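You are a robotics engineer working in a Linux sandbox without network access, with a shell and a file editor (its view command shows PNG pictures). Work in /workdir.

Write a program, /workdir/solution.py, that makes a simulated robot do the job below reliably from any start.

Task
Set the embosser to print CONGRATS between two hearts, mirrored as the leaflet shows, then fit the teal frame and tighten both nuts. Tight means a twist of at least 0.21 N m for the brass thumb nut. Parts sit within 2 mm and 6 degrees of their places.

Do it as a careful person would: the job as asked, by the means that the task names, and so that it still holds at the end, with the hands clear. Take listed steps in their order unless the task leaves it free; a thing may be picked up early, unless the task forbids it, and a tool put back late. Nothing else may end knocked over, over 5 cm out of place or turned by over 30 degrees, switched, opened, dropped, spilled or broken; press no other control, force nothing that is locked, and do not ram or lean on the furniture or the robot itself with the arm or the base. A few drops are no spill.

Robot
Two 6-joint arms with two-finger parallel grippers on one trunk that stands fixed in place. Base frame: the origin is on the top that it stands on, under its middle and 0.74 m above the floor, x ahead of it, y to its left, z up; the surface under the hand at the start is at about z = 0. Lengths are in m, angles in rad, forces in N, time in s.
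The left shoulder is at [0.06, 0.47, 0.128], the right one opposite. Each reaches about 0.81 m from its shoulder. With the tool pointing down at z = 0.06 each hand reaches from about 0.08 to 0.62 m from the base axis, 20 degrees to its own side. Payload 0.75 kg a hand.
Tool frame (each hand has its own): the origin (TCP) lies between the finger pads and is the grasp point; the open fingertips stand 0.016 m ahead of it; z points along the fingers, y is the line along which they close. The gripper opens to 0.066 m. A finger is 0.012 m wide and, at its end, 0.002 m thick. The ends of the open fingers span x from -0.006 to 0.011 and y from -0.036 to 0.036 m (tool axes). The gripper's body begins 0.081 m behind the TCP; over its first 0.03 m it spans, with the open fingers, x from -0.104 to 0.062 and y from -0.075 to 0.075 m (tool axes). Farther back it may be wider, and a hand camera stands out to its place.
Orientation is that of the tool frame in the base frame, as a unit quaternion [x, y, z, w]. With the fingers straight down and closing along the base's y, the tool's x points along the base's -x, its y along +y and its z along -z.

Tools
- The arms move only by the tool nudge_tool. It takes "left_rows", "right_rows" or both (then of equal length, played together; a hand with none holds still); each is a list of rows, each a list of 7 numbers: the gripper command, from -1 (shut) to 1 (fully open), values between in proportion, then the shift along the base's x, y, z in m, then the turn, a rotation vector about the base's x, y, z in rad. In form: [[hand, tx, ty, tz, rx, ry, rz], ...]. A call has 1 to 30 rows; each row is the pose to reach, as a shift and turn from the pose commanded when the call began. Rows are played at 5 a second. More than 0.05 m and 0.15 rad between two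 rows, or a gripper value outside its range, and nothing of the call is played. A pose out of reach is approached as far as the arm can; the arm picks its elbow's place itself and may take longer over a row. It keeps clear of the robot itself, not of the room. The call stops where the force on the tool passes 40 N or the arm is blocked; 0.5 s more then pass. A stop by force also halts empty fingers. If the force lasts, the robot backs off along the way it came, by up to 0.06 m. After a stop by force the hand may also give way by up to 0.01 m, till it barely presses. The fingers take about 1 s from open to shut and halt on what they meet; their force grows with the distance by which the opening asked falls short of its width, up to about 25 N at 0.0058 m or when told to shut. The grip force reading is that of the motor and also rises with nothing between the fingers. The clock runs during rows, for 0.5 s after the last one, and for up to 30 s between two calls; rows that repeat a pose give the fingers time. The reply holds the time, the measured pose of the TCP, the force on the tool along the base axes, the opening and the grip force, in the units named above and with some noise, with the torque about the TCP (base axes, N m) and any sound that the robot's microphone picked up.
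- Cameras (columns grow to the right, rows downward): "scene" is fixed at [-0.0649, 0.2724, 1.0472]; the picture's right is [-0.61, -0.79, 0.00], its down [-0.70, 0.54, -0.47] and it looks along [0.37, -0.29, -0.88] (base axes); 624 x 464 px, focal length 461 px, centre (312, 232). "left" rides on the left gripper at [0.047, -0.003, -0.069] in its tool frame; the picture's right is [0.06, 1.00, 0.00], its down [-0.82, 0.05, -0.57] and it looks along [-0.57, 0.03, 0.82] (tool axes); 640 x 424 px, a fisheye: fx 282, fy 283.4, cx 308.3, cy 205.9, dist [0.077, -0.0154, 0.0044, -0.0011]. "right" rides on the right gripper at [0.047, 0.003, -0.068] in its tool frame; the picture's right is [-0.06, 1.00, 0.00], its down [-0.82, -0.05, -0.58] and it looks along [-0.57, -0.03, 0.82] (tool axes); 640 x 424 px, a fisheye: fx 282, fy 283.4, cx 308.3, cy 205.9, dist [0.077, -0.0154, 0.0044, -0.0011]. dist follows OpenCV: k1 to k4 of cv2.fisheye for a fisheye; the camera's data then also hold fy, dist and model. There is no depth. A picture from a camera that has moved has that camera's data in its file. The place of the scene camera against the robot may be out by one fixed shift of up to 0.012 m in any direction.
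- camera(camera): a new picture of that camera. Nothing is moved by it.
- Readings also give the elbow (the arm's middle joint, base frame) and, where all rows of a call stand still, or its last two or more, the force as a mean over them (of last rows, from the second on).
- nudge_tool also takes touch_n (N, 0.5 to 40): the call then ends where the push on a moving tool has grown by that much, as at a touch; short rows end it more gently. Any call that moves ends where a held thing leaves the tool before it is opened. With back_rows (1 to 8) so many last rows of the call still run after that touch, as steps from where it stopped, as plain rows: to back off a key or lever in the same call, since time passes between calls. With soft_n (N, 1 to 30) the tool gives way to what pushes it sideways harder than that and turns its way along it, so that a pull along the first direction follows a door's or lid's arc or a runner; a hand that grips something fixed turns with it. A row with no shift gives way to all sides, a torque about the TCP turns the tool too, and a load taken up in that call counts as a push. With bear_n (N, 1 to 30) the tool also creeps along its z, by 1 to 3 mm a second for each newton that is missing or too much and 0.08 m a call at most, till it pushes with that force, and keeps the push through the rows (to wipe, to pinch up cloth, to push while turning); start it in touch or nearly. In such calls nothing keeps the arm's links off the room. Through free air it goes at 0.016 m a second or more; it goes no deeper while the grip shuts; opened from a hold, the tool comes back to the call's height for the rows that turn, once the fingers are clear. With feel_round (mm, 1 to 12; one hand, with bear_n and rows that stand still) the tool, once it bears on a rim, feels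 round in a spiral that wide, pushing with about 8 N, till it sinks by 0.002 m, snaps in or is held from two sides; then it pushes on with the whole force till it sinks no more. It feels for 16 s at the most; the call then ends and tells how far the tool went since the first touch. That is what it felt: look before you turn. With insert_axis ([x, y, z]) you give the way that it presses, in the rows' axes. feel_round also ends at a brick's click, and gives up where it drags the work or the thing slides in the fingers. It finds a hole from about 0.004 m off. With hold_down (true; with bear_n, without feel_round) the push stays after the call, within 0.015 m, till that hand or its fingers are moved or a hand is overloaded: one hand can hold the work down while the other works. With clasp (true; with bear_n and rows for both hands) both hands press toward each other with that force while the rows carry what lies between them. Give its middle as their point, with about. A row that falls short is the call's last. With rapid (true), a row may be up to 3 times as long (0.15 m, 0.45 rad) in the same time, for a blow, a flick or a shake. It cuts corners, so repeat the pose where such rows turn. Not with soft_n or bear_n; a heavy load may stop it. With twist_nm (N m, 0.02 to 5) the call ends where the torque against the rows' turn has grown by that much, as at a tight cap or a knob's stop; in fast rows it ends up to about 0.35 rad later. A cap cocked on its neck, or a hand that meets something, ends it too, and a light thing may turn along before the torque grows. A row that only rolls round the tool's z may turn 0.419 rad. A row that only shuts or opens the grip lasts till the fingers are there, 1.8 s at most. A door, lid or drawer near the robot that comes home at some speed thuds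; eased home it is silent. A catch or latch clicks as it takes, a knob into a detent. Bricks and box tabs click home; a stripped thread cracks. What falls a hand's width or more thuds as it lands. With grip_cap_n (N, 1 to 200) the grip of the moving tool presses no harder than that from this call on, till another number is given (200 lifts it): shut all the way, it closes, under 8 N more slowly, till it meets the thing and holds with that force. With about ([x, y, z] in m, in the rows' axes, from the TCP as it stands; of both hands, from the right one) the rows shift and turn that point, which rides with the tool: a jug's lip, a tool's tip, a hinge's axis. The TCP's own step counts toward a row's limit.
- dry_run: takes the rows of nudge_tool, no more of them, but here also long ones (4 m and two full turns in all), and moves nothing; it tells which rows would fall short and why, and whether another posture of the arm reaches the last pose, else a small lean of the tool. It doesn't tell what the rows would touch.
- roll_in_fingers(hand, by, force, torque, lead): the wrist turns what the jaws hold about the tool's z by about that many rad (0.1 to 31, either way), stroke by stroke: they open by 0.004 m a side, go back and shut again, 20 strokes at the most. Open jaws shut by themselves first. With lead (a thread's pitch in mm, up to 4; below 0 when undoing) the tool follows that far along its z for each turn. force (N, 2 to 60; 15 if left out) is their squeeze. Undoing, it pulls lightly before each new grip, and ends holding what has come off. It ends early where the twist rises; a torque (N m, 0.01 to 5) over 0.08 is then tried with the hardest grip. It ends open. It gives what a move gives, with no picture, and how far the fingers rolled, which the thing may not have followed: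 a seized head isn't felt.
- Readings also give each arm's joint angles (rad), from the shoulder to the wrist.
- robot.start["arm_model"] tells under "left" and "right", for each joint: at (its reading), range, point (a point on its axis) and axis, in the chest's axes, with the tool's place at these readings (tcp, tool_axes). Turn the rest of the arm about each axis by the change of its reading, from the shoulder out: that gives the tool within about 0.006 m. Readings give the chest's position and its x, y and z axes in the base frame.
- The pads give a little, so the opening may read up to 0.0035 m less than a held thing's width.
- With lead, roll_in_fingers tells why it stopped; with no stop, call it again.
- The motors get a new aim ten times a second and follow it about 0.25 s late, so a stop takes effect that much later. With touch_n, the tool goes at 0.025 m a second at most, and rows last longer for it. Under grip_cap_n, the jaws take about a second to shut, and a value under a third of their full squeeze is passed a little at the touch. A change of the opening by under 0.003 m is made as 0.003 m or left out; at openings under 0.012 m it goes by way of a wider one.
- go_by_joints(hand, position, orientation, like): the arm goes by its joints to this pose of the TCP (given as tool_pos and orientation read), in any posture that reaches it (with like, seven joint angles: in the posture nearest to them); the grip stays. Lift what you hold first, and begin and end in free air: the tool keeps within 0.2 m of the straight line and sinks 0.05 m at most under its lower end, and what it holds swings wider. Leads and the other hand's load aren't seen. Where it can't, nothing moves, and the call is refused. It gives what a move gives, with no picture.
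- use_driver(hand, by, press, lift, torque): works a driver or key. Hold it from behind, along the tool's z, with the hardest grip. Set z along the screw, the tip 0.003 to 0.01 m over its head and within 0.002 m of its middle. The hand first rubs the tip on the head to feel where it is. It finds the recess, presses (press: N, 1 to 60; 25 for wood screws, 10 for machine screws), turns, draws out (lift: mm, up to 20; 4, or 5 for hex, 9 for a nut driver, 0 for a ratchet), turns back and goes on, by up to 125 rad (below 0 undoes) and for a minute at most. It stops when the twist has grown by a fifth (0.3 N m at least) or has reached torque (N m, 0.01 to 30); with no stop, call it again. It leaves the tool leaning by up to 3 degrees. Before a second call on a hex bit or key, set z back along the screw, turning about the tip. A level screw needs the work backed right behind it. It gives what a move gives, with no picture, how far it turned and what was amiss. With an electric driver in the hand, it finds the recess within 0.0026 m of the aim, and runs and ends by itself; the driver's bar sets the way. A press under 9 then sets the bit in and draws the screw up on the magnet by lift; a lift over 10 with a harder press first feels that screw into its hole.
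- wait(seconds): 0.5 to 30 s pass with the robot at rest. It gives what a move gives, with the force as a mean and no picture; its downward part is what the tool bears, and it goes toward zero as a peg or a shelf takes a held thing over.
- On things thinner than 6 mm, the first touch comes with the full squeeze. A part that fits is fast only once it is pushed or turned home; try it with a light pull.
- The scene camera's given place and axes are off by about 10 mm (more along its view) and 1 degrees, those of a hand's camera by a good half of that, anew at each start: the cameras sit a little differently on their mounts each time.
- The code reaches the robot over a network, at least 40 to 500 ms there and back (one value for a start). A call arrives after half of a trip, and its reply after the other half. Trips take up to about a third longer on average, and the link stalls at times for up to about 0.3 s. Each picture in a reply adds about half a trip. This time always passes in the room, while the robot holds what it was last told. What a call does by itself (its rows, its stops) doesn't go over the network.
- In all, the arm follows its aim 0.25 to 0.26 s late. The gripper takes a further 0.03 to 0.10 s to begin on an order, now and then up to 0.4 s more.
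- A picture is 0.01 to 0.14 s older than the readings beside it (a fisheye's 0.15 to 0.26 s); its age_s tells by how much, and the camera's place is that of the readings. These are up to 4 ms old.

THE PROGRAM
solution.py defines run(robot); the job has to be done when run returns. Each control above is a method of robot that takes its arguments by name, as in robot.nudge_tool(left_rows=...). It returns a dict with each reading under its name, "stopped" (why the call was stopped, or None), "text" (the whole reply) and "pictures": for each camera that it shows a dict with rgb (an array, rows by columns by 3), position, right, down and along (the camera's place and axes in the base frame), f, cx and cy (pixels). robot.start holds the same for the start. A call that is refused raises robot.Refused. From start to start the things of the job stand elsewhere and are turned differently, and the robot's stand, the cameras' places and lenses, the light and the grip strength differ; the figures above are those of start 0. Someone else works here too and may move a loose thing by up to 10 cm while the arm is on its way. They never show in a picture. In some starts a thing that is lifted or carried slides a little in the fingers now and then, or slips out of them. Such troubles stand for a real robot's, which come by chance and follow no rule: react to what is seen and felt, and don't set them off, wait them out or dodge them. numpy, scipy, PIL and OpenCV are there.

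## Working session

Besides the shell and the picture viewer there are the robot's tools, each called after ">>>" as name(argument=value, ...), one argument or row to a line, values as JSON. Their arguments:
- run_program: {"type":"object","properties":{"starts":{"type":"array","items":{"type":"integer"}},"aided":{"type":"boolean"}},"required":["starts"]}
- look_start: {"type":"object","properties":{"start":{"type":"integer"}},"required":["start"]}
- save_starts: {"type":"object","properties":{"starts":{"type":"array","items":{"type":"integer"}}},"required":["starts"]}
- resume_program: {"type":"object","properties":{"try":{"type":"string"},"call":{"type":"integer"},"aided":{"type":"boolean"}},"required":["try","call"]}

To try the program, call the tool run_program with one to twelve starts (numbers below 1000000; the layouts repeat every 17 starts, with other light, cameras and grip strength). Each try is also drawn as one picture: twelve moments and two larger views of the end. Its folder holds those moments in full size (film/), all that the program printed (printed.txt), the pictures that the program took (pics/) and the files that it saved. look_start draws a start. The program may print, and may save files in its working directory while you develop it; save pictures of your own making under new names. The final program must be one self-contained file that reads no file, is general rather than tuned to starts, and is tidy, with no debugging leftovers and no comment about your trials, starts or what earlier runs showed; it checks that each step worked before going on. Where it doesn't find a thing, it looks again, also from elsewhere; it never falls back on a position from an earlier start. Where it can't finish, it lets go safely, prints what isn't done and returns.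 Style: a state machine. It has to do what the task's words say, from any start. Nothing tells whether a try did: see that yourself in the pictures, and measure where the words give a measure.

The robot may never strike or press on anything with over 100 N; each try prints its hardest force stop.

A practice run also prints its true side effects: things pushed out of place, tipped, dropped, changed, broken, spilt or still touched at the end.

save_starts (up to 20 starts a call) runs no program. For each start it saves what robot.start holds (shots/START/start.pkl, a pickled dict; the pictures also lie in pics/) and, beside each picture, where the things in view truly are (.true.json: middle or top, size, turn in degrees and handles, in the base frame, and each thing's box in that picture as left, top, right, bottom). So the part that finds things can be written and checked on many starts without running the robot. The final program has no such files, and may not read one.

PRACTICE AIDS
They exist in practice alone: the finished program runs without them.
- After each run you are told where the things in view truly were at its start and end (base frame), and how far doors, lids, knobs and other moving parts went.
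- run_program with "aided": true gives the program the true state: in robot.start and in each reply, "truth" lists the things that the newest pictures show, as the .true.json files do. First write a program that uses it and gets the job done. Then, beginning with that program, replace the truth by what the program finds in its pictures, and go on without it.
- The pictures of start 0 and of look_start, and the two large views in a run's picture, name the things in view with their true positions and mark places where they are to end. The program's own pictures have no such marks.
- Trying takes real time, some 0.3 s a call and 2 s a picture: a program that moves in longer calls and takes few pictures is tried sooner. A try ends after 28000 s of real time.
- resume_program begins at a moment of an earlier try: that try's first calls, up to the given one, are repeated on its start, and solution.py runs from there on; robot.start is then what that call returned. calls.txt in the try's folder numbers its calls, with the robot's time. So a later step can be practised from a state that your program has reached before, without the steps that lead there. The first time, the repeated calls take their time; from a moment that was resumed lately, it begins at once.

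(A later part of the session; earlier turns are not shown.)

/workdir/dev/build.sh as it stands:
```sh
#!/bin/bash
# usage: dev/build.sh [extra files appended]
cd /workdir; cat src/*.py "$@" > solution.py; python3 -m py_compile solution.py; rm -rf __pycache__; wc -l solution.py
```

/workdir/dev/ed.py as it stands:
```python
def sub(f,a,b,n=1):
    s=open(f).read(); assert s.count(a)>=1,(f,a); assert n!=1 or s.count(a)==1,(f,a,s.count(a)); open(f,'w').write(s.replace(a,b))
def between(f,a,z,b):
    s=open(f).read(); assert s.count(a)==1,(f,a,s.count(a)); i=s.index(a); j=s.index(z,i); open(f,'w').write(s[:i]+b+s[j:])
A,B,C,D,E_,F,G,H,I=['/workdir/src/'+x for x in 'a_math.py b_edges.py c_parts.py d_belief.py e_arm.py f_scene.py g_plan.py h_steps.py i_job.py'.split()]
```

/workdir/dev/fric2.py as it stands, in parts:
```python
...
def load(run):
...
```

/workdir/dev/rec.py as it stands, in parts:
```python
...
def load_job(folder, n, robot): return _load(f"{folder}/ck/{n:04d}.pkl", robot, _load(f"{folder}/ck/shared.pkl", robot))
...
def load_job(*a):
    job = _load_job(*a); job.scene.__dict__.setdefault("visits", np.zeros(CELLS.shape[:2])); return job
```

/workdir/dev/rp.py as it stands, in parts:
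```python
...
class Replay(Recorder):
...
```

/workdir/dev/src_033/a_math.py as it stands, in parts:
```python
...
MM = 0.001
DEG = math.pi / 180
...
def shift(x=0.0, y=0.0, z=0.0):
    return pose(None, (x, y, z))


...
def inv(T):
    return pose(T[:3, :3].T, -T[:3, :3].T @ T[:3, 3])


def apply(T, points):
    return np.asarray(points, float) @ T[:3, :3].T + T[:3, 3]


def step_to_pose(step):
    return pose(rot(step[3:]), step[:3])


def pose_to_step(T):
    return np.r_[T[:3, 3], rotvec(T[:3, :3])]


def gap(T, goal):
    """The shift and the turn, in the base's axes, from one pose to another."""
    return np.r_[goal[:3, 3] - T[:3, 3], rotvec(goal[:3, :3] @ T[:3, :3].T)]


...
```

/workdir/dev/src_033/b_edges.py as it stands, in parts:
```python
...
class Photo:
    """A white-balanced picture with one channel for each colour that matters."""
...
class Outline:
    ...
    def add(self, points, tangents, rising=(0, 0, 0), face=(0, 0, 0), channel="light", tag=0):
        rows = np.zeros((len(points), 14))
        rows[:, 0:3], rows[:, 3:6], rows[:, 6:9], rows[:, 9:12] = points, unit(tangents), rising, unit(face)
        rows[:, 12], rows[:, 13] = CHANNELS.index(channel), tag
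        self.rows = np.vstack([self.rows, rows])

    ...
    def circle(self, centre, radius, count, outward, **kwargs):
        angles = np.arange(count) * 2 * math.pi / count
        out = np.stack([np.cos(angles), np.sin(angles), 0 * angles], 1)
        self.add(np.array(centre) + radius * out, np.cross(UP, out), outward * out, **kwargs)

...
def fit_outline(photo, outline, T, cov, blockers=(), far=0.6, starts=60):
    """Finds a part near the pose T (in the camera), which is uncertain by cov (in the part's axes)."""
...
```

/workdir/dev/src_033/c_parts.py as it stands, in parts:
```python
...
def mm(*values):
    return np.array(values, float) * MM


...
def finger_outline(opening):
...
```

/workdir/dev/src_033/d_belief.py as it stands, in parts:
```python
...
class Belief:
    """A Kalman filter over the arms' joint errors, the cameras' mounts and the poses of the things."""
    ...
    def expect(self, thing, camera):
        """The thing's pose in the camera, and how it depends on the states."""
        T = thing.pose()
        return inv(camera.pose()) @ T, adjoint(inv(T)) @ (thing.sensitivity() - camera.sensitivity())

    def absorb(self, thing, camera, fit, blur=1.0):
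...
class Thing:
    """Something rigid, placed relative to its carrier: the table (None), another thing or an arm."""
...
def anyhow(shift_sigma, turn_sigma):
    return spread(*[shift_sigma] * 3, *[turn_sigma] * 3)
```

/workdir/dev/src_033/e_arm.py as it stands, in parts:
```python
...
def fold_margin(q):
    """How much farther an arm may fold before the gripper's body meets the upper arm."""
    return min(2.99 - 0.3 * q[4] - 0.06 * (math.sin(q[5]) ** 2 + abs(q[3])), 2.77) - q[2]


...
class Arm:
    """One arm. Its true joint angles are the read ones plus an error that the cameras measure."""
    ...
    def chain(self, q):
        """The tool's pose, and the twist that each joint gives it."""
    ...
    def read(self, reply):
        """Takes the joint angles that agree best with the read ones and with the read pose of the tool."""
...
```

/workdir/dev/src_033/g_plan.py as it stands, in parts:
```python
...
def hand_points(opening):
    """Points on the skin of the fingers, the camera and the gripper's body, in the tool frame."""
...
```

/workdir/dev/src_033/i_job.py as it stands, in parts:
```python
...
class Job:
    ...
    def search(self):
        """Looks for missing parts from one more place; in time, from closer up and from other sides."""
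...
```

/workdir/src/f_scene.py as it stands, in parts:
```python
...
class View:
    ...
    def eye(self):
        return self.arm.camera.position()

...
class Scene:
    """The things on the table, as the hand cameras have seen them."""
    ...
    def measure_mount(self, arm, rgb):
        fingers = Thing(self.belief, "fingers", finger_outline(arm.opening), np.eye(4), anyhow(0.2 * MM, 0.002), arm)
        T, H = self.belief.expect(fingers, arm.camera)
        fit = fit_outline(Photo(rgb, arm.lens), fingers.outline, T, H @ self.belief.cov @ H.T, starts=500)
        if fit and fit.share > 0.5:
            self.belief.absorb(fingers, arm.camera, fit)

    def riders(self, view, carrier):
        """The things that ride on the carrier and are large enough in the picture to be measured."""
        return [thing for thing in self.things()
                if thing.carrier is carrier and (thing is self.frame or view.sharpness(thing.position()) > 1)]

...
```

```bash
cd /workdir; cat > dev/p1.py <<'E'
exec(open('/workdir/dev/ed.py').read())
between(F,'    def measure_mount(self, arm, rgb):','    def riders(', '''    def measure_mount(self, arm, rgb):
        """Finds how the camera sits on its hand, from the fingers that it sees."""
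        fingers = Thing(self.belief, "fingers", finger_outline(arm.opening), np.eye(4), anyhow(0.2 * MM, 0.002), arm)
        T, H = self.belief.expect(fingers, arm.camera)
        photo, best = Photo(rgb, arm.lens), None
        for leap in sorted(itertools.product(mm(0, -8, 8), mm(0, -8, 8), mm(0, -11, 11, -22, 22)), key=np.linalg.norm):
            fit = fit_outline(photo, fingers.outline, shift(*leap) @ T, H @ self.belief.cov @ H.T, starts=300)
            if fit and (best is None or fit.count * fit.share > best.count * best.share):
                best = fit
            if best and best.share > 0.93 and best.count > 115:
                break
        if best and best.share > 0.6:
            self.belief.absorb(fingers, arm.camera, best)

''')
E
python3 dev/p1.py; cat > dev/t62.py <<'E'
exec(open('/workdir/dev/rp.py').read().split("if __name__")[0])
import glob,time
rng=np.random.default_rng(1); seen=set(); bad=0; n=0; offs=[]
for run in sorted(glob.glob('runs/03[13]_*')+glob.glob('runs/023_*')+glob.glob('runs/021_*')):
    run=run.split('/')[1]; st=run.split('_')[1]
    if st in seen: continue
    seen.add(st)
    R=Replay.__new__(Replay); f=open(f'runs/{run}/log.pkl','rb'); R.start=pickle.load(f)[2]
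    for side in ('right','left'):
        res=[]; t=time.time()
        for k in range(4):
            S=Scene.__new__(Scene); S.belief=b=Belief(); arm=Arm(R,side,b); l0=arm.camera.local.copy()
            if k: arm.camera.local=res[0]@step_to_pose(rng.standard_normal(6)*[.007,.007,.013,.012,.012,.012])
            S.measure_mount(arm,R.start['pictures'][side]['rgb']); res.append(arm.camera.local.copy())
            if not k: offs.append(pose_to_step(inv(l0)@res[0])*1e3)
        # compare at the fingertips
        d=[np.linalg.norm(apply(inv(r),mm(0,0,12))-apply(inv(res[0]),mm(0,0,12)))*1e3 for r in res[1:]]
        n+=3; bad+=sum(x>0.8 for x in d)
        if max(d)>0.5 or time.time()-t>5 or st=='start55': print(st,side,np.array(d),offs[-1],'%.1fs'%(time.time()-t))
print(n,bad,np.std(offs,0),np.abs(offs).max(0))
E
python3 dev/t62.py
```

```text
Traceback (most recent call last):
  File "/workdir/dev/t62.py", line 12, in <module>
    S=Scene.__new__(Scene); S.belief=b=Belief(); arm=Arm(R,side,b); l0=arm.camera.local.copy()
                                                     ~~~^^^^^^^^^^
  File "<string>", line 669, in __init__
TypeError: tuple indices must be integers or slices, not str
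```

```bash
cd /workdir; sed -i "s/f=open(f'runs\/{run}\/log.pkl','rb'); R.start=pickle.load(f)\[2\]/e=pickle.load(open(f'runs\/{run}\/log.pkl','rb')); R.start=(e[0] if isinstance(e,list) else e)[2]/" dev/t62.py; timeout 550 python3 dev/t62.py
```

```text
start8 left [0.1 0.  0. ] [ 1.8  3.5 -8.1 -2.  -4.7 -2.1] 15.6s
start37 left [30.  0.  0.] [ 5.6 -1.  11.7 -3.2  7.4 -3.8] 4.0s
start42 left [ 0.1  0.  12. ] [ 2.6  2.3  6.6 -3.8 -6.5 -0.7] 2.4s
start55 right [0.1 0.1 0.1] [ -9.2  -2.7 -13.1  -3.   -3.6  -4.3] 2.0s
start55 left [0.  0.1 0. ] [ -5.3  -3.8 -14.9   2.2   4.7  -0.4] 3.2s
start65 left [0. 0. 0.] [-1.8 -3.7 -5.  -6.2  4.  11.5] 6.4s
222 2 [4.  3.3 6.8 6.  6.5 5.5] [10.8  8.8 15.9 14.2 14.9 12.7]
```

```bash
cd /workdir; sed -n 239,275p runs/033_start51/trace.txt | cut -c1-200; cat runs/032_start0/printed.txt | cut -c1-190 | head -40; cat > dev/t63.py <<'E'
exec(open('/workdir/dev/rp.py').read().split("if __name__")[0])
np.set_printoptions(precision=3)
R=Replay('033_start51')
for n in (207,210):
    job=load_job('/workdir/runs/033_start51',n,R); a=job.right
    print(a.q,a.aim,a.error[:6]/DEG,fold_margin(a.q),fold_margin(a.aim),a.shoulder, a.points)
E
python3 dev/t63.py
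```

```text
249 t=647 choose tile 8 (T) right
   grip right [ 162.9 -389.4   -0.3] direct False cost 48.2 open 0.038 q [0.86, -0.03, 2.5, -0.11, 1.23, 2.99] cpu 0.4
249 t=647 approach tile 8 (T) right
   pic 254 right  parts PnSE♥[T]n
254 t=667 grasp tile 8 (T) right
   opening 0.0164
258 t=678 choose tile 8 (T) right
258 t=678 relay tile 8 (T) right
   pic 262 right rail:67/84 frame:73/75 T:55/63 parts PnSE♥n held [ 0.   0.6  0.7 -4.7  9.6  4. ]
266 t=706 choose tile 8 (T) right
   grip right [170.3 -64.5   0. ] direct True cost 0.7 open 0.038 q [1.28, 0.37, 1.76, 0.04, 0.99, 1.76] cpu 0.1
266 t=706 approach tile 8 (T) right
   pic 270 right rail:36/37 frame:124/139 parts Pn[S]E♥[T]n
270 t=720 grasp tile 8 (T) right
   opening 0.0178
273 t=729 choose tile 8 (T) right
273 t=729 carry tile 8 (T) right
   pic 275 right rail:116/119 frame:76/77 N:71/91 R:51/58 T:69/75 G:67/82 parts PnSE♥n held [ 0.7 -0.   1.8 -0.1 12.3 -1.5]
275 t=734 seat tile 8 (T) right
   pic 277 right rail:112/114 frame:66/68 N:69/91 A:41/53 R:68/87 T:69/74 G:56/77 parts PnSE♥n held [ 0.8 -0.1  1.8 -3.4 10.2 -1.9]
   turn 278 [-3.7 -1.3  3.8] got [-0.3  0.3 -1.9 -0.5 -1.5  2.9] at [-1.8  0.6 12.1  5.5  8.7 -0.7]
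   turn 279 [-2.5  2.6  0.3] got [ 0.4 -0.3 -0.1 -3.1 -1.   3. ] at [-1.8  1.2 12.2  8.6  8.3 -2.2]
   turn 280 [-0.2  3.8 -2. ] got [ 0.2 -0.2 -0.2 -2.8  1.5  2.9] at [-1.3  1.5 12.3 10.1  6.  -3.8]
   turn 281 [ 2.3  2.6 -4.7] got [-0.1  0.4 -1.2 -0.5  5.3 -4. ] at [-0.5  1.1 12.5  8.1  2.   0.3]
   turn 282 [20.8] got [-0.1 15.7  0.7  2.8 -4.  -0.1] at [-0.   0.1  5.  -0.9 -6.9 -0.8]
   turn 283 [7.9] got [ 0.1  3.2 -0.2 -1.1 -2.9  0.2] at [-0.2  0.4  3.6 -0.1 -7.6 -0.5]
283 t=751 release tile 8 (T) right
   turn 284 [7.8] got [-0.3  3.7  0.9  0.1 -2.9 -0.2] at [-0.1  0.5  1.6 -1.1 -8.9 -0.6]
286 t=758 verify tile 8 (T) right
   pic 287 right rail:144/146 frame:74/75 N:63/91 A:76/85 R:85/94 T:92/106 G:74/84 parts PnSE♥n
   done True [-0.1  0.4 -0.   1.3  1.7  7. ]
287 t=758 choose tile 8 (T) right
   grip right [ 138.9 -136.8   -0.6] direct True cost 0.3 open 0.038 q [1.31, 0.17, 2.08, 0.04, 0.87, 0.6] cpu 0.2
287 t=758 approach tile 9 (S) right
   pic 290 right rail:73/107 frame:52/60 parts Pn[S][E]♥n
290 t=767 grasp tile 9 (S) right
   opening 0.0178
[[-3.1 -1.8  0.  -3.1 -1.8 -3.1]
 [ 3.1  1.2  3.1  3.1  2.2  3.1]]
0.0 0.0 0.0 sh 0.44 [ 234.1 -416.2 -125.8] right hand would fall short: row 23, 24, 25 (row 23: the arm would meet the robot's body; short by 0.007 m and 0.017 rad; no clear posture reaches 
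0.0 0.0 1.57 sh 0.44 [ 234.1 -416.2 -125.8] right hand would fall short: row 23, 24, 25 (row 23: the arm would meet the robot's body; short by 0.008 m and 0.017 rad; no clear posture reaches
0.0 0.0 3.0 sh 0.44 [ 234.1 -416.2 -125.8] right hand would fall short: row 23, 24, 25 (row 23: the arm would meet the robot's body; short by 0.007 m and 0.017 rad; no clear posture reaches 
0.0 0.4 0.0 sh 0.04 [ 240.5 -414.2  -50.6] right hand would fall short: row 19, 20, 21, 22, 23, 24, 25 (row 19: the arm would meet the robot's body; short by 0.008 m and 0.017 rad; no clear 
0.0 0.4 1.57 sh 0.04 [ 240.6 -414.2  -50.6] right hand would fall short: row 18, 19, 20, 21, 22, 23, 24, 25 (row 18: the arm would meet the robot's body; short by 0.01 m and 0.017 rad; no cl
0.0 0.4 3.0 sh 0.04 [ 240.5 -414.2  -50.6] right hand would fall short: row 14, 15, 16, 17, 18, 19, 20, 21, 22, 23, 24, 25 (row 14: the arm would meet the robot's body; short by 0.005 m and 
0.0 0.8 0.0 sh -0.36 [ 218.5 -421.    21.3] right hand would fall short: row 20, 21, 22, 23, 24, 25 (row 20: the arm would meet the robot's body; short by 0.01 m and 0.017 rad; no clear post
0.0 0.8 1.57 sh -0.36 [ 218.5 -421.    21.3] right hand would fall short: row 17, 18, 19, 20, 21, 22, 23, 24, 25 (row 17: the arm would meet the robot's body; short by 0.007 m and 0.017 rad;
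0.0 0.8 3.0 sh -0.36 [ 218.5 -421.    21.3] right hand would fall short: row 19, 20, 21, 22, 23, 24, 25 (row 19: the arm would meet the robot's body; short by 0.009 m and 0.017 rad; no clear
0.0 1.2 0.0 sh -0.76 [ 171.5 -435.5   78.5] right hand would fall short: row 17, 18, 19, 20, 21, 22, 23, 24, 25 (row 17: the arm would meet the robot's body; short by 0.008 m and 0.017 rad; 
0.0 1.2 1.57 sh -0.76 [ 171.5 -435.6   78.5] right hand would fall short: row 15, 16, 17, 18, 19, 20, 21, 22, 23, 24, 25 (row 15: the arm would meet the robot's body; short by 0.003 m and 0.
0.0 1.2 3.0 sh -0.76 [ 171.5 -435.6   78.5] right hand would fall short: row 17, 18, 19, 20, 21, 22, 23, 24, 25 (row 17: the arm would meet the robot's body; short by 0.007 m and 0.017 rad; 
0.0 1.5 0.0 sh -0.90 [ 120.  -451.4   96. ] right hand would fall short: row 16, 17, 18, 19, 20, 21, 22, 23, 24, 25 (row 16: the arm would meet the robot's body; short by 0.004 m and 0.017 r
0.0 1.5 1.57 sh -0.90 [ 120.1 -451.5   96. ] right hand would fall short: row 14, 15, 16, 17, 18, 19, 20, 21, 22, 23, 24, 25 (row 14: the arm would meet the robot's body; short by 0.007 m an
0.0 1.5 3.0 sh -0.90 [ 120.  -451.5   96. ] right hand would fall short: row 17, 18, 19, 20, 21, 22, 23, 24, 25 (row 17: the arm would meet the robot's body; short by 0.012 m and 0.035 rad; 
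0.0 1.8 0.0 sh -0.90 [  65.7 -468.3  114.1] right hand would fall short: row 12, 13, 14, 15, 16, 17, 18, 19, 20, 21, 22, 23, 24, 25 (row 12: the arm would meet the robot's body; short by 0.0
0.0 1.8 1.57 sh -0.90 [  65.7 -468.3  114.1] right hand would fall short: row 11, 12, 13, 14, 15, 16, 17, 18, 19, 20, 21, 22, 23, 24, 25 (row 11: the arm would meet the robot's body; short b
0.0 1.8 3.0 sh -0.90 [  65.7 -468.3  114.1] right hand would fall short: row 13, 14, 15, 16, 17, 18, 19, 20, 21, 22, 23, 24, 25 (row 13: the arm would meet the robot's body; short by 0.009 m
0.5 0.0 0.0 sh 0.44 [ 234.1 -416.2 -125.8] right hand would fall short: row 23, 24, 25 (row 23: the arm would meet the robot's body; short by 0.007 m and 0.017 rad; no clear posture reaches 
0.5 0.4 0.0 sh 0.04 [ 237.9 -376.   -46.9] right hand would fall short: row 21, 22, 23, 24, 25 (row 21: the arm would meet the robot's body; short by 0.015 m and 0.035 rad; no clear posture 
0.5 0.8 0.0 sh -0.36 [ 209.9 -351.7   33.9] right hand would fall short: row 19, 20, 21, 22, 23, 24, 25 (row 19: the arm would meet the robot's body; short by 0.005 m and 0.017 rad; no clear
0.5 1.2 0.0 sh -0.76 [ 153.  -347.8   99.8] right hand would fall short: row 18, 19, 20, 21, 22, 23, 24, 25 (row 18: the arm would meet the robot's body; short by 0.006 m and 0.017 rad; no c
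0.5 1.5 0.0 sh -0.90 [  97.1 -358.5  119.7] right hand would fall short: row 18, 19, 20, 21, 22, 23, 24, 25 (row 18: the arm would meet the robot's body; short by 0.004 m and 0.017 rad; no c
0.5 1.8 0.0 sh -0.90 [  43.3 -377.6  137.3] right hand would fall short: row 15, 16, 17, 18, 19, 20, 21, 22, 23, 24, 25 (row 15: the arm would meet the robot's body; short by 0.003 m and 0.0
errors [array([0., 0., 0., 0., 0., 0.]), array([0., 0., 0., 0., 0., 0.])] clock 0
[0.973 0.386 1.518 0.035 1.231 2.585] [0.973 0.352 1.508 0.036 1.228 2.585] [ 1.163  0.104 -0.317 -2.118  1.249 -2.773] 1.084187263954185 1.0947142966128505 [ 0.06  -0.47   0.128] [[ 0.06  -0.47   0.08 ]
 [ 0.06  -0.47   0.128]
 [ 0.016 -0.486  0.43 ]
 [ 0.19  -0.423  0.506]
 [ 0.278 -0.392  0.543]
 [ 0.276 -0.392  0.439]]
[ 0.823 -0.31   2.513 -0.076  1.312 -0.185] [ 0.824 -0.319  2.51  -0.076  1.315 -0.188] [ 1.158  0.094 -0.299 -2.119  1.246 -2.782] 0.07658758150672718 0.07883502595982872 [ 0.06  -0.47   0.128] [[ 0.06  -0.47   0.08 ]
 [ 0.06  -0.47   0.128]
 [ 0.016 -0.486  0.43 ]
 [ 0.19  -0.423  0.506]
 [ 0.278 -0.392  0.543]
 [ 0.276 -0.392  0.439]]
```

```bash
cd /workdir; cat > dev/x13.py <<'E'
def experiment(job):
    import re
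    arm, robot = job.right, job.robot
    base = arm.chain(arm.aim)[0]
    np.set_printoptions(precision=2)
    rng = np.random.default_rng(0)
    qs = [[0.82, -0.31, 2.52, -0.07, 1.31, -0.19], [0.84, -0.27, 2.43, -0.09, 1.47, 1.4], [0.06, -0.2, 2.46, 0.39, 1.54, -2.68], [0.06, -0.17, 2.45, 0.38, 1.52, 0.45],
          [0.3, -0.76, 2.5, 0, 1.22, 0], [0.3, -0.31, 2.5, 0, 1.22, 0], [0.3, 0.1, 2.5, 0, 1.22, 0]]
    qs += [[rng.uniform(-0.3, 1.5), rng.uniform(-0.8, 0.3), 2.5, rng.uniform(-0.5, 0.5), rng.uniform(0.6, 1.9), rng.uniform(-3, 3)] for _ in range(250)]
    out = []
    for i, q in enumerate(qs):
        elbows = np.arange(2.2, 2.92, 0.025)
        rows = [[0.15, *gap(base, arm.chain(np.array([*q[:2], e, *q[3:]]))[0]).tolist()] for e in elbows]
        try:
            t = robot.dry_run(right_rows=rows)["text"]
        except robot.Refused as e:
            print("refused", e); continue
        m = re.search(r"\(row (\d+): ([^;]*); short by ([\d.]+)", t)
        out.append((q, elbows[int(m[1]) - 1] if m else 3.0, m[2] if m else "", float(m[3]) if m else 0))
        if i < 7: print(np.array(q), out[-1][1:], "model %.2f" % (fold_margin(np.array(q)) + q[2]))
    pickle.dump(out, open("fold.pkl", "wb"))
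E
dev/build.sh dev/rec.py dev/x13.py
```

```text
2250 solution.py
```

>>> run_program(
  starts=[51,0],
  aided=true,
)

```text
start 51: the program ran to its end; ended at 136 s after 257 calls; force stops 0; side effects: none; picture: runs/034_start51/film.png
truly, at the start (base frame, m): embosser rail middle [0.312, -0.127, 0.021], turned -89.0 degrees; heart tile middle [0.224, -0.059, 0.013], turned 88.0 degrees; letter c tile middle [0.252, 0.169, 0.013], turned -141.0 degrees; letter o tile middle [0.213, -0.189, 0.013], turned -85.0 degrees; letter n tile middle [0.226, 0.067, 0.013], turned 113.0 degrees; letter g tile middle [0.25, 0.225, 0.013], turned -159.0 degrees; letter r tile middle [0.17, -0.336, 0.013], turned -38.0 degrees; letter a tile middle [0.094, -0.205, 0.013], turned -20.0 degrees; letter t tile middle [0.166, -0.389, 0.013], turned -26.0 degrees; letter s tile middle [0.146, -0.136, 0.013], turned -135.0 degrees; heart tile middle [0.103, 0.011, 0.013], turned -133.0 degrees; clamp frame middle [0.4, -0.142, 0.005], turned -88.0 degrees; brass thumb nut middle [0.292, 0.106, 0.009], turned -1.0 degrees; brass thumb nut middle [0.277, -0.343, 0.009], turned -9.0 degrees; spacer sleeve middle [0.379, 0.234, 0.066], turned -90.0 degrees; brass bush middle [0.317, 0.234, 0.027], turned -90.0 degrees
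truly, at the end (base frame, m): embosser rail middle [0.312, -0.127, 0.021], turned -89.0 degrees; heart tile middle [0.224, -0.059, 0.013], turned 88.0 degrees; letter c tile middle [0.252, 0.169, 0.013], turned -141.0 degrees; letter o tile middle [0.213, -0.189, 0.013], turned -85.0 degrees; letter n tile middle [0.226, 0.067, 0.013], turned 113.0 degrees; letter g tile middle [0.25, 0.225, 0.013], turned -159.0 degrees; letter r tile middle [0.17, -0.336, 0.013], turned -38.0 degrees; letter a tile middle [0.094, -0.205, 0.013], turned -20.0 degrees; letter t tile middle [0.166, -0.389, 0.013], turned -26.0 degrees; letter s tile middle [0.146, -0.136, 0.013], turned -135.0 degrees; heart tile middle [0.103, 0.011, 0.013], turned -133.0 degrees; clamp frame middle [0.4, -0.142, 0.005], turned -88.0 degrees; brass thumb nut middle [0.292, 0.106, 0.009], turned -1.0 degrees; brass thumb nut middle [0.277, -0.343, 0.009], turned -9.0 degrees; spacer sleeve middle [0.379, 0.234, 0.066], turned -90.0 degrees; brass bush middle [0.317, 0.234, 0.027], turned -90.0 degrees
[ 0.82 -0.31  2.52 -0.07  1.31 -0.19] (np.float64(2.524999999999999), "the arm would meet the robot's body", 0.004) model 2.59
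[ 0.84 -0.27  2.43 -0.09  1.47  1.4 ] (np.float64(2.524999999999999), "the arm would meet the robot's body", 0.012) model 2.49
[ 0.06 -0.2   2.46  0.39  1.54 -2.68] (np.float64(2.4499999999999993), "the arm would meet the robot's body", 0.01) model 2.49
[ 0.06 -0.17  2.45  0.38  1.52  0.45] (np.float64(2.4249999999999994), "the arm would meet the robot's body", 0.003) model 2.50
[ 0.3  -0.76  2.5   0.    1.22  0.  ] (np.float64(2.6749999999999985), "the arm would meet the robot's body", 0.005) model 2.62
[ 0.3  -0.31  2.5   0.    1.22  0.  ] (np.float64(2.5999999999999988), "the arm would meet the robot's body", 0.01) model 2.62
[0.3  0.1  2.5  0.   1.22 0.  ] (np.float64(2.524999999999999), "the arm would meet the robot's body", 0.004) model 2.62
errors [array([0., 0., 0., 0., 0., 0.]), array([0., 0., 0., 0., 0., 0.])] clock 0

start 0: the program ran to its end; ended at 80 s after 257 calls; force stops 0; side effects: none; picture: runs/034_start0/film.png
truly, at the start (base frame, m): embosser rail middle [0.312, -0.127, 0.021], turned -89.0 degrees; heart tile middle [0.224, -0.059, 0.013], turned 88.0 degrees; letter c tile middle [0.252, 0.169, 0.013], turned -141.0 degrees; letter o tile middle [0.213, -0.189, 0.013], turned -85.0 degrees; letter n tile middle [0.226, 0.067, 0.013], turned 113.0 degrees; letter g tile middle [0.25, 0.225, 0.013], turned -159.0 degrees; letter r tile middle [0.17, -0.336, 0.013], turned -38.0 degrees; letter a tile middle [0.094, -0.205, 0.013], turned -20.0 degrees; letter t tile middle [0.166, -0.389, 0.013], turned -26.0 degrees; letter s tile middle [0.145, -0.136, 0.013], turned -135.0 degrees; heart tile middle [0.103, 0.011, 0.013], turned -133.0 degrees; clamp frame middle [0.4, -0.142, 0.005], turned -88.0 degrees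; brass thumb nut middle [0.292, 0.106, 0.009], turned -1.0 degrees; brass thumb nut middle [0.277, -0.343, 0.009], turned -9.0 degrees; paper crimper leaflet middle [0.539, 0.475, 0.133], turned -90.0 degrees; hand wheel middle [0.403, 0.475, 0.014], turned 90.0 degrees
truly, at the end (base frame, m): embosser rail middle [0.312, -0.127, 0.021], turned -89.0 degrees; heart tile middle [0.224, -0.059, 0.013], turned 88.0 degrees; letter c tile middle [0.252, 0.169, 0.013], turned -141.0 degrees; letter o tile middle [0.213, -0.189, 0.013], turned -85.0 degrees; letter n tile middle [0.226, 0.067, 0.013], turned 113.0 degrees; letter g tile middle [0.25, 0.225, 0.013], turned -159.0 degrees; letter r tile middle [0.17, -0.336, 0.013], turned -38.0 degrees; letter a tile middle [0.094, -0.205, 0.013], turned -20.0 degrees; letter t tile middle [0.166, -0.389, 0.013], turned -26.0 degrees; letter s tile middle [0.145, -0.136, 0.013], turned -135.0 degrees; heart tile middle [0.103, 0.011, 0.013], turned -133.0 degrees; clamp frame middle [0.4, -0.142, 0.005], turned -88.0 degrees; brass thumb nut middle [0.292, 0.106, 0.009], turned -1.0 degrees; brass thumb nut middle [0.277, -0.343, 0.009], turned -9.0 degrees; paper crimper leaflet middle [0.539, 0.475, 0.133], turned -90.0 degrees; hand wheel middle [0.403, 0.475, 0.014], turned 90.0 degrees
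[ 0.82 -0.31  2.52 -0.07  1.31 -0.19] (np.float64(2.524999999999999), "the arm would meet the robot's body", 0.004) model 2.59
[ 0.84 -0.27  2.43 -0.09  1.47  1.4 ] (np.float64(2.524999999999999), "the arm would meet the robot's body", 0.012) model 2.49
[ 0.06 -0.2   2.46  0.39  1.54 -2.68] (np.float64(2.4499999999999993), "the arm would meet the robot's body", 0.01) model 2.49
[ 0.06 -0.17  2.45  0.38  1.52  0.45] (np.float64(2.4249999999999994), "the arm would meet the robot's body", 0.003) model 2.50
[ 0.3  -0.76  2.5   0.    1.22  0.  ] (np.float64(2.6749999999999985), "the arm would meet the robot's body", 0.005) model 2.62
[ 0.3  -0.31  2.5   0.    1.22  0.  ] (np.float64(2.5999999999999988), "the arm would meet the robot's body", 0.01) model 2.62
[0.3  0.1  2.5  0.   1.22 0.  ] (np.float64(2.524999999999999), "the arm would meet the robot's body", 0.004) model 2.62
errors [array([0., 0., 0., 0., 0., 0.]), array([0., 0., 0., 0., 0., 0.])] clock 0
```

```bash
cd /workdir; cat > dev/t64.py <<'E'
exec(open('/workdir/dev/rp.py').read().split("if __name__")[0])
from scipy.optimize import minimize, linprog
D=pickle.load(open('runs/034_start0/fold.pkl','rb'))
Q=np.array([d[0] for d in D]); L=np.array([d[1]-d[3]/0.28-0.0 for d in D]); print(set(d[2] for d in D))
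R=Replay.__new__(Replay); R.start=pickle.load(open('runs/034_start0/log.pkl','rb'))[2]; arm=Arm(R,'right',Belief())
P=np.array([arm.chain(np.r_[q[:2],l,q[3:]])[0][:3,3] for q,l in zip(Q,L)]); rad=np.linalg.norm((P-arm.shoulder)[:,:2],axis=1)
lean=Q[:,1]+L+Q[:,4]-math.pi
ok=(P[:,2]>0.01)&(L<2.95)
print(ok.sum())
old=np.array([fold_margin(q)+q[2] for q in Q])
i=np.argsort((L-old))
for k in [k for k in i if ok[k]][:25]: print(np.round(Q[k],2),'L %.2f old %.2f'%(L[k],old[k]),'r %.0f z %.0f lean %.0f'%(rad[k]*1e3,P[k,2]*1e3,lean[k]/DEG))
bad=ok&(L<old+0.03)
X=np.c_[np.ones(len(Q)),Q[:,1],Q[:,4],np.abs(Q[:,3]),np.sin(Q[:,5])**2,np.cos(Q[:,5])]
c=np.linalg.lstsq(X[bad],L[bad],rcond=None)[0]; print(bad.sum(),c,np.std(X[bad]@c-L[bad]),np.max((X@c-L)[ok]))
E
python3 dev/t64.py
```

```text
{'joint 6 at its end (1 is at the shoulder)', "the arm would meet the robot's body"}
211
[ 1.5  0.1  2.5  0.3  0.9 -2.1] L 1.65 old 2.64 r 473 z 218 lean -29
[ 1.2  0.2  2.5 -0.3  0.6 -1.9] L 1.79 old 2.73 r 493 z 126 lean -30
[ 1.4 -0.3  2.5  0.3  1.2 -1.9] L 1.75 old 2.54 r 351 z 299 lean -26
[ 0.8  0.2  2.5 -0.3  0.8 -2.3] L 1.91 old 2.70 r 431 z 76 lean -15
[ 1.4 -0.3  2.5  0.5  0.6 -2.6] L 1.98 old 2.76 r 418 z 274 lean -47
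[ 1.4 -0.6  2.5  0.   0.6 -2. ] L 1.99 old 2.75 r 360 z 372 lean -63
[ 1.2 -0.3  2.5 -0.   0.9 -2.1] L 1.90 old 2.66 r 386 z 246 lean -33
[ 1.2 -0.2  2.5 -0.   0.9 -2.6] L 1.99 old 2.69 r 376 z 172 lean -22
[ 1.  -0.2  2.5  0.3  1.3 -2.3] L 1.88 old 2.54 r 329 z 220 lean -8
[ 1.4 -0.7  2.5  0.3  1.2 -2.2] L 1.94 old 2.57 r 260 z 351 lean -40
[ 1.1 -0.3  2.5 -0.3  0.9 -2.8] L 2.08 old 2.68 r 348 z 184 lean -22
[ 0.9 -0.6  2.5  0.4  1.1 -2.4] L 2.02 old 2.61 r 307 z 307 lean -36
[ 1.4 -0.6  2.5  0.1  1.5 -2.2] L 1.94 old 2.49 r 226 z 297 lean -19
[ 1.  -0.5  2.5  0.3  1.3 -2.4] L 1.99 old 2.55 r 275 z 254 lean -16
[ 0.7  0.2  2.5  0.2  1.4 -2.8] L 2.01 old 2.56 r 275 z 63 lean 24
[ 0.6 -0.2  2.5 -0.2  1.2 -2.7] L 2.09 old 2.61 r 298 z 142 lean -3
[ 1.  -0.3  2.5  0.   1.6 -2.4] L 1.98 old 2.48 r 234 z 202 lean 10
[-0.2 -0.5  2.5  0.1  1.1  3. ] L 2.17 old 2.65 r 276 z 213 lean -22
[ 0.5 -0.2  2.5 -0.4  1.1 -3. ] L 2.15 old 2.63 r 302 z 136 lean -4
[ 0.7 -0.4  2.5 -0.   1.4 -2.8] L 2.11 old 2.57 r 244 z 188 lean -3
[ 1.   0.2  2.5 -0.4  1.7 -2.6] L 2.00 old 2.44 r 239 z 95 lean 47
[ 0.6  0.2  2.5 -0.4  1.7 -2.6] L 2.00 old 2.44 r 248 z 97 lean 45
[ 0.3  0.   2.5 -0.2  1.6 -2.9] L 2.09 old 2.49 r 222 z 106 lean 33
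[-0.2 -0.7  2.5  0.3  1.5  2.9] L 2.22 old 2.52 r 192 z 215 lean -5
[-0.3  0.2  2.5 -0.2  1.4  2.6] L 2.35 old 2.54 r 150 z 28 lean 45
131 [ 2.4 -0.3 -0.1  0.1  0.   0.1] 0.19939881487406094 0.657372268640559
```

```bash
cd /workdir; cat > dev/t64.py <<'E'
exec(open('/workdir/dev/rp.py').read().split("if __name__")[0])
np.set_printoptions(precision=3)
from scipy.optimize import minimize, linprog, least_squares
D=[d for d in pickle.load(open('runs/034_start0/fold.pkl','rb')) if 'body' in d[2]]
Q=np.array([d[0] for d in D]); L=np.array([d[1]-min(d[3]/0.28,0.05) for d in D]); print(len(D))
R=Replay.__new__(Replay); R.start=pickle.load(open('runs/034_start0/log.pkl','rb'))[2]; arm=Arm(R,'right',Belief())
T=np.array([arm.chain(np.r_[q[:2],l,q[3:]])[0] for q,l in zip(Q,L)]); P=T[:,:3,3]; rad=np.linalg.norm((P-arm.shoulder)[:,:2],axis=1)
lean=Q[:,1]+L+Q[:,4]-math.pi
ok=(P[:,2]>0.0)&(L<2.95)
old=np.array([fold_margin(q)+q[2] for q in Q])
i=np.argsort((L-old))
for k in [k for k in i if ok[k]][:22]: print(np.round(Q[k],2),'L %.2f old %.2f'%(L[k],old[k]),'r %.0f z %.0f lean %.0f'%(rad[k]*1e3,P[k,2]*1e3,lean[k]/DEG), apply(inv(T[k]),arm.shoulder)*1e3)
bad=ok&(L<old+0.0)
X=np.c_[np.ones(len(Q)),Q[:,1],Q[:,4],np.abs(Q[:,3]),np.sin(Q[:,5])**2,np.cos(Q[:,5])]
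c=np.linalg.lstsq(X[bad],L[bad],rcond=None)[0]; print(bad.sum(),c,np.std(X[bad]@c-L[bad]),np.max((X@c-L)[ok]))
E
python3 dev/t64.py
```

```text
233
[-0.3   0.18  2.5  -0.17  1.4   2.61] L 2.35 old 2.54 r 150 z 28 lean 45 [-128.542 -123.407   26.876]
[ 1.37  0.08  2.5  -0.1   1.72 -0.26] L 2.30 old 2.47 r 131 z 91 lean 54 [95.743 53.392 81.007]
[ 0.85  0.13  2.5  -0.21  1.28  2.44] L 2.40 old 2.57 r 155 z 18 lean 38 [-105.465 -157.89    -3.672]
[-0.28  0.11  2.5  -0.    1.17  0.61] L 2.46 old 2.62 r 142 z 2 lean 34 [ 154.832 -107.513  -24.712]
[ 1.07 -0.12  2.5  -0.18  1.53 -0.09] L 2.38 old 2.52 r 141 z 87 lean 37 [129.22   55.92   41.749]
[-0.29 -0.01  2.5   0.18  1.45  1.12] L 2.36 old 2.49 r 154 z 62 lean 38 [  27.871 -161.896   33.576]
[-0.28 -0.02  2.5   0.22  1.44  0.67] L 2.39 old 2.52 r 150 z 60 lean 38 [  87.103 -137.128   25.427]
[ 1.07  0.14  2.5  -0.37  1.27 -0.63] L 2.43 old 2.57 r 160 z 19 lean 40 [ 88.595 171.32  -17.929]
[ 0.44  0.1   2.5   0.13  1.85 -0.78] L 2.27 old 2.40 r 126 z 112 lean 62 [76.404 28.243 97.237]
[ 0.2  -0.02  2.5   0.05  1.17  0.94] L 2.48 old 2.60 r 150 z 21 lean 28 [  99.061 -153.331  -25.499]
[ 0.34 -0.17  2.5   0.    1.41 -2.54] L 2.43 old 2.55 r 139 z 72 lean 30 [-121.509   84.886   21.31 ]
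[-0.3  -0.1   2.5  -0.2   1.42 -1.49] L 2.38 old 2.49 r 160 z 71 lean 31 [-36.527 163.9    23.839]
[ 0.18  0.15  2.5  -0.23  1.48  0.41] L 2.41 old 2.52 r 126 z 43 lean 51 [149.336  -4.237  26.19 ]
[0.3  0.1  2.5  0.   1.22 0.  ] L 2.51 old 2.62 r 114 z 8 lean 39 [164.624  -0.145 -20.43 ]
[ 0.83  0.22  2.5  -0.06  1.84 -0.  ] L 2.32 old 2.43 r 105 z 96 lean 71 [64.753 15.475 87.457]
[ 1.37  0.26  2.5  -0.49  1.72  2.89] L 2.33 old 2.44 r 157 z 81 lean 67 [ -67.313 -142.245   47.413]
[ 1.04  0.14  2.5  -0.36  1.51  1.93] L 2.35 old 2.46 r 158 z 57 lean 49 [  34.044 -167.162   31.372]
[ 0.92 -0.19  2.5  -0.11  1.41  0.55] L 2.44 old 2.54 r 140 z 73 lean 30 [139.26  -54.094  18.007]
[ 0.45 -0.12  2.5   0.19  1.36  1.4 ] L 2.41 old 2.51 r 159 z 64 lean 29 [ -18.279 -169.531   10.839]
[ 0.41  0.16  2.5  -0.03  1.79  1.6 ] L 2.29 old 2.39 r 120 z 92 lean 63 [  5.214 -86.685  89.901]
[ 0.35 -0.17  2.5   0.03  1.06  0.82] L 2.54 old 2.64 r 160 z 27 lean 17 [ 119.161 -138.099  -50.766]
[-0.25 -0.07  2.5  -0.28  1.35  1.77] L 2.41 old 2.51 r 163 z 57 lean 32 [  33.043 -174.455    3.618]
89 [ 2.847 -0.149 -0.279  0.038 -0.038 -0.007] 0.03253938030107187 0.08497154942642293
```

```bash
cd /workdir; cat >> dev/t64.py <<'E'
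print('----')
hp=hand_points(0.038); n=len(hp)
W=np.array([apply(t,hp)-arm.shoulder*(1,1,0) for t in T])
sel=ok&(L<old-0.02)
def dist(p,W):
    lo=np.array([-0.1,-p[1],-0.1]); hi=np.array([p[0],p[2],p[3]])
    b=np.abs(W-(lo+hi)/2)-(hi-lo)/2
    return (np.linalg.norm(np.maximum(b,0),axis=2)+np.minimum(b.max(2),0)).min(1)-p[4]
def res(p):
    d=dist(p,W); return np.r_[d[sel],np.minimum(d[ok&~sel],0)]*1e3
for p0 in ([.09,.09,.09,.08,.01],[.06,.06,.06,.06,.04]):
    r=least_squares(res,p0,loss='soft_l1',f_scale=3); print(r.x*1e3,np.std(r.fun[:sel.sum()]),np.abs(r.fun).max())
def dist2(p,W):
    rr=np.linalg.norm(W[...,:2]-p[3:5],axis=2)-p[0]; z=W[...,2]-p[1]
    return (np.hypot(np.maximum(rr,0),np.maximum(z,0))+np.minimum(np.maximum(rr,z),0)).min(1)-p[2]
def res2(p):
    d=dist2(p,W); return np.r_[d[sel],np.minimum(d[ok&~sel],0)]*1e3
r=least_squares(res2,[.09,.08,.01,0,0],loss='soft_l1',f_scale=3); print(r.x*1e3,np.std(r.fun[:sel.sum()]),np.abs(r.fun).max())
im=np.full((700,1400,3),255,np.uint8)
for k in np.flatnonzero(ok):
    w=W[k]; col=(0,0,255) if sel[k] else (200,160,0)
    for q in w[w[:,2]<0.09][::2]: cv2.circle(im,(int(350-q[1]*2000),int(600-q[0]*2000)),1,col,-1)
    for q in w[::2]: cv2.circle(im,(int(800+np.hypot(*q[:2])*2000),int(600-q[2]*2000)),1,col,-1)
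cv2.circle(im,(350,600),200,(0,0,0),1); cv2.rectangle(im,(800,600),(1000,400),(0,0,0),1); cv2.imwrite('dev/a.png',im)
E
python3 dev/t64.py | sed -n '/----/,$p'
```

```text
----
[ 378.033  294.674  469.577  273.813 -186.264] 5.681627036776248 30.32198829036589
[140.146 112.298 118.596 117.077 -31.177] 10.596061477192272 33.02129519634531
[155.438 122.837 -39.394   6.903  -3.627] 9.476489518261227 28.9082948099584
```

View /workdir/dev/a.png

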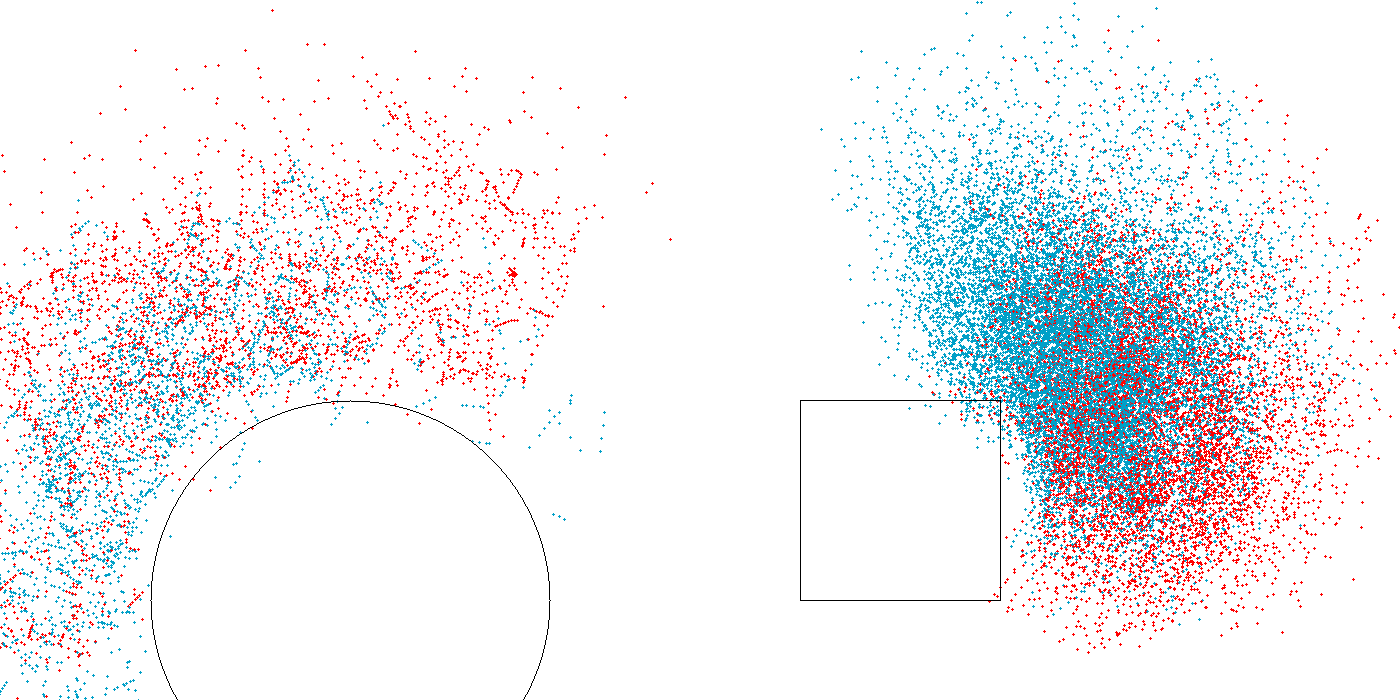

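```bash
cd /workdir; cat >> dev/t64.py <<'E'
print('====')
def d3(p):
    x0,y0,z0,x1,y1,z1,cx,cy,cz,Rr,lx,ly=p
    pts=np.array([np.linspace((x0,s*y0,z0),(x1,s*y1,z1),8) for s in (-1,1)]).reshape(-1,3)
    Wp=np.array([apply(t,pts) for t in T])-arm.shoulder*(1,1,0)
    d=Wp-(cx,cy,cz); d[...,0]=np.maximum(np.abs(d[...,0])-abs(lx),0); d[...,1]=np.maximum(np.abs(d[...,1])-abs(ly),0)
    return np.linalg.norm(d,axis=2).min(1)-Rr
def res3(p):
    d=d3(p); return np.r_[d[sel],np.minimum(d[ok&~sel],0)]*1e3
for p0 in ([0,.02,.0,0,.04,-.05,0,0,.04,.12,0.001,0.001],[0,.04,.0,0,.04,-.05,0,0,.04,.1,0.01,0.03]):
    r=least_squares(res3,p0,loss='soft_l1',f_scale=3,x_scale=.01); print(r.x*1e3,np.std(r.fun[:sel.sum()]),r.fun.max(),r.fun.min())
def d4(p):
    y0,z0,cz,Rr=p
    Wp=np.array([apply(t,np.array([(0,s*y0,z0) for s in (-1,1)])) for t in T])-arm.shoulder*(1,1,0)
    return np.linalg.norm(Wp-(0,0,cz),axis=2).min(1)-Rr
def res4(p):
    d=d4(p); return np.r_[d[sel],np.minimum(d[ok&~sel],0)]*1e3
r=least_squares(res4,[.02,0,.04,.12],loss='soft_l1',f_scale=3,x_scale=.01); print(r.x*1e3,np.std(r.fun[:sel.sum()]),r.fun.max(),r.fun.min())
for k,e in zip(np.flatnonzero(sel),r.fun):
    if abs(e)>9: print(np.round(Q[k],2),e,(P[k]-arm.shoulder*(1,1,0))*1e3)
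E
python3 dev/t64.py | sed -n '/====/,$p'
```

```text
====
[    2.807    41.266    20.706   -39.607   109.41   -123.802 -1056.427     1.854    31.958    64.878  1109.261    40.947] 10.484483741666274 40.21634807537003 -16.510759898507303
[  2.96   40.959  21.452 -23.659  83.673 -68.861 -49.5     1.988  33.151  62.827 103.422  42.12 ] 10.550520294145858 40.48657860849765 -17.199977453675555
[ 42.99   -6.537  11.781 137.456] 12.918526870889629 56.9744925163147 -22.54979344370496
[ 0.82 -0.31  2.52 -0.07  1.31 -0.19] 9.531551089044882 [102.589  90.174  69.438]
[ 0.06 -0.2   2.46  0.39  1.54 -2.68] 14.352905546041573 [128.154  83.733 102.65 ]
[ 0.06 -0.17  2.45  0.38  1.52  0.45] 11.590548971219 [130.227  81.957  95.693]
[ 0.3  -0.31  2.5   0.    1.22  0.  ] 11.995101541403708 [126.738  39.212  53.824]
[0.3  0.1  2.5  0.   1.22 0.  ] -11.5864388092074 [109.069  33.745   7.852]
[ 0.94 -0.37  2.5  -0.36  1.54  0.15] 13.299277596266728 [126.027  51.609 113.091]
[ 1.06 -0.25  2.5   0.03  1.62 -0.51] 19.85611574517174 [ 49.444 101.121 106.512]
[ 0.67 -0.31  2.5   0.43  0.65  1.39] 35.120200043336766 [129.638 167.357  26.525]
[ 0.44  0.1   2.5   0.13  1.85 -0.78] 21.57744861304023 [101.08   74.85  111.747]
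[ 0.41  0.16  2.5  -0.03  1.79  1.6 ] 14.501133391237486 [111.768  42.81   92.159]
[ 0.46  0.17  2.5  -0.41  1.52  1.73] 13.450425995952198 [151.212 -14.41   55.098]
[ 1.04  0.14  2.5  -0.36  1.51  1.93] 11.727533360904735 [132.427  86.324  56.802]
[ 0.72 -0.27  2.5   0.4   0.71  1.18] 27.83502456989148 [118.802 170.478  23.069]
[ 0.26 -0.01  2.5   0.4   1.04 -1.57] 10.417422605992183 [138.356 107.038  11.261]
[ 0.65 -0.55  2.5   0.28  0.82  0.46] 27.548680829304978 [122.643 143.757  60.956]
[ 0.64 -0.29  2.5  -0.21  0.9   1.17] 16.070933158347454 [161.709  78.293  31.088]
[ 0.92 -0.19  2.5  -0.11  1.41  0.55] 22.335060950530366 [101.778  96.218  73.183]
[ 1.07 -0.12  2.5  -0.18  1.53 -0.09] 15.73130824060051 [ 95.937 103.122  86.612]
[ 0.18  0.15  2.5  -0.23  1.48  0.41] -10.90327170806596 [123.252 -23.947  43.108]
[-0.16 -0.21  2.5  -0.33  1.65 -2.86] 16.292470206767412 [104.925 -83.418 115.682]
[ 1.13 -0.15  2.5  -0.37  0.71 -1.06] 15.847697531598065 [123.508 152.684   1.088]
[-0.   -0.04  2.5  -0.14  1.79  1.51] 21.908466557614776 [109.395 -28.614 115.465]
[ 0.36 -0.38  2.5  -0.26  0.98 -0.48] 14.354053186480892 [175.423  20.812  51.029]
[-0.25 -0.07  2.5  -0.28  1.35  1.77] 9.279316263549914 [135.439 -90.142  56.996]
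[ 0.06  0.22  2.5  -0.3   1.33  0.58] -22.54979344370496 [105.34  -51.393  14.32 ]
[ 1.07  0.14  2.5  -0.37  1.27 -0.63] -11.316616213260245 [129.224  93.958  18.684]
[ 0.23 -0.14  2.5  -0.14  1.56  0.55] 17.55711212934638 [126.188   0.337  88.344]
[ 0.07 -0.13  2.5  -0.49  0.75 -2.03] 56.9744925163147 [203.831 -48.614   6.926]
[-0.16 -0.38  2.5  -0.17  1.34  0.92] 25.65730288749868 [137.475 -56.779  89.072]
[-0.3  -0.1   2.5  -0.2   1.42 -1.49] 16.181869460318744 [136.571 -83.026  71.448]
[ 0.44  0.18  2.5   0.36  1.29 -0.74] -13.75520988798419 [ 65.803 105.809  14.747]
[ 1.44 -0.09  2.5   0.41  0.99 -0.43] 12.782307339560067 [-47.112 149.961   8.584]
[ 0.2  -0.02  2.5   0.05  1.17  0.94] -11.490202788795145 [145.034  37.745  20.896]
[ 0.34 -0.17  2.5   0.    1.41 -2.54] 10.590122344339676 [130.524  47.23   72.011]
[ 1.37  0.08  2.5  -0.1   1.72 -0.26] 17.49433160055805 [ 45.527 122.883  90.697]
[-0.11 -0.18  2.5  -0.4   0.78  1.81] 23.223009050818895 [185.792 -75.817  13.568]
[ 0.54 -0.19  2.5  -0.11  1.58  1.13] 10.272456685635644 [107.169  38.668  93.314]
```

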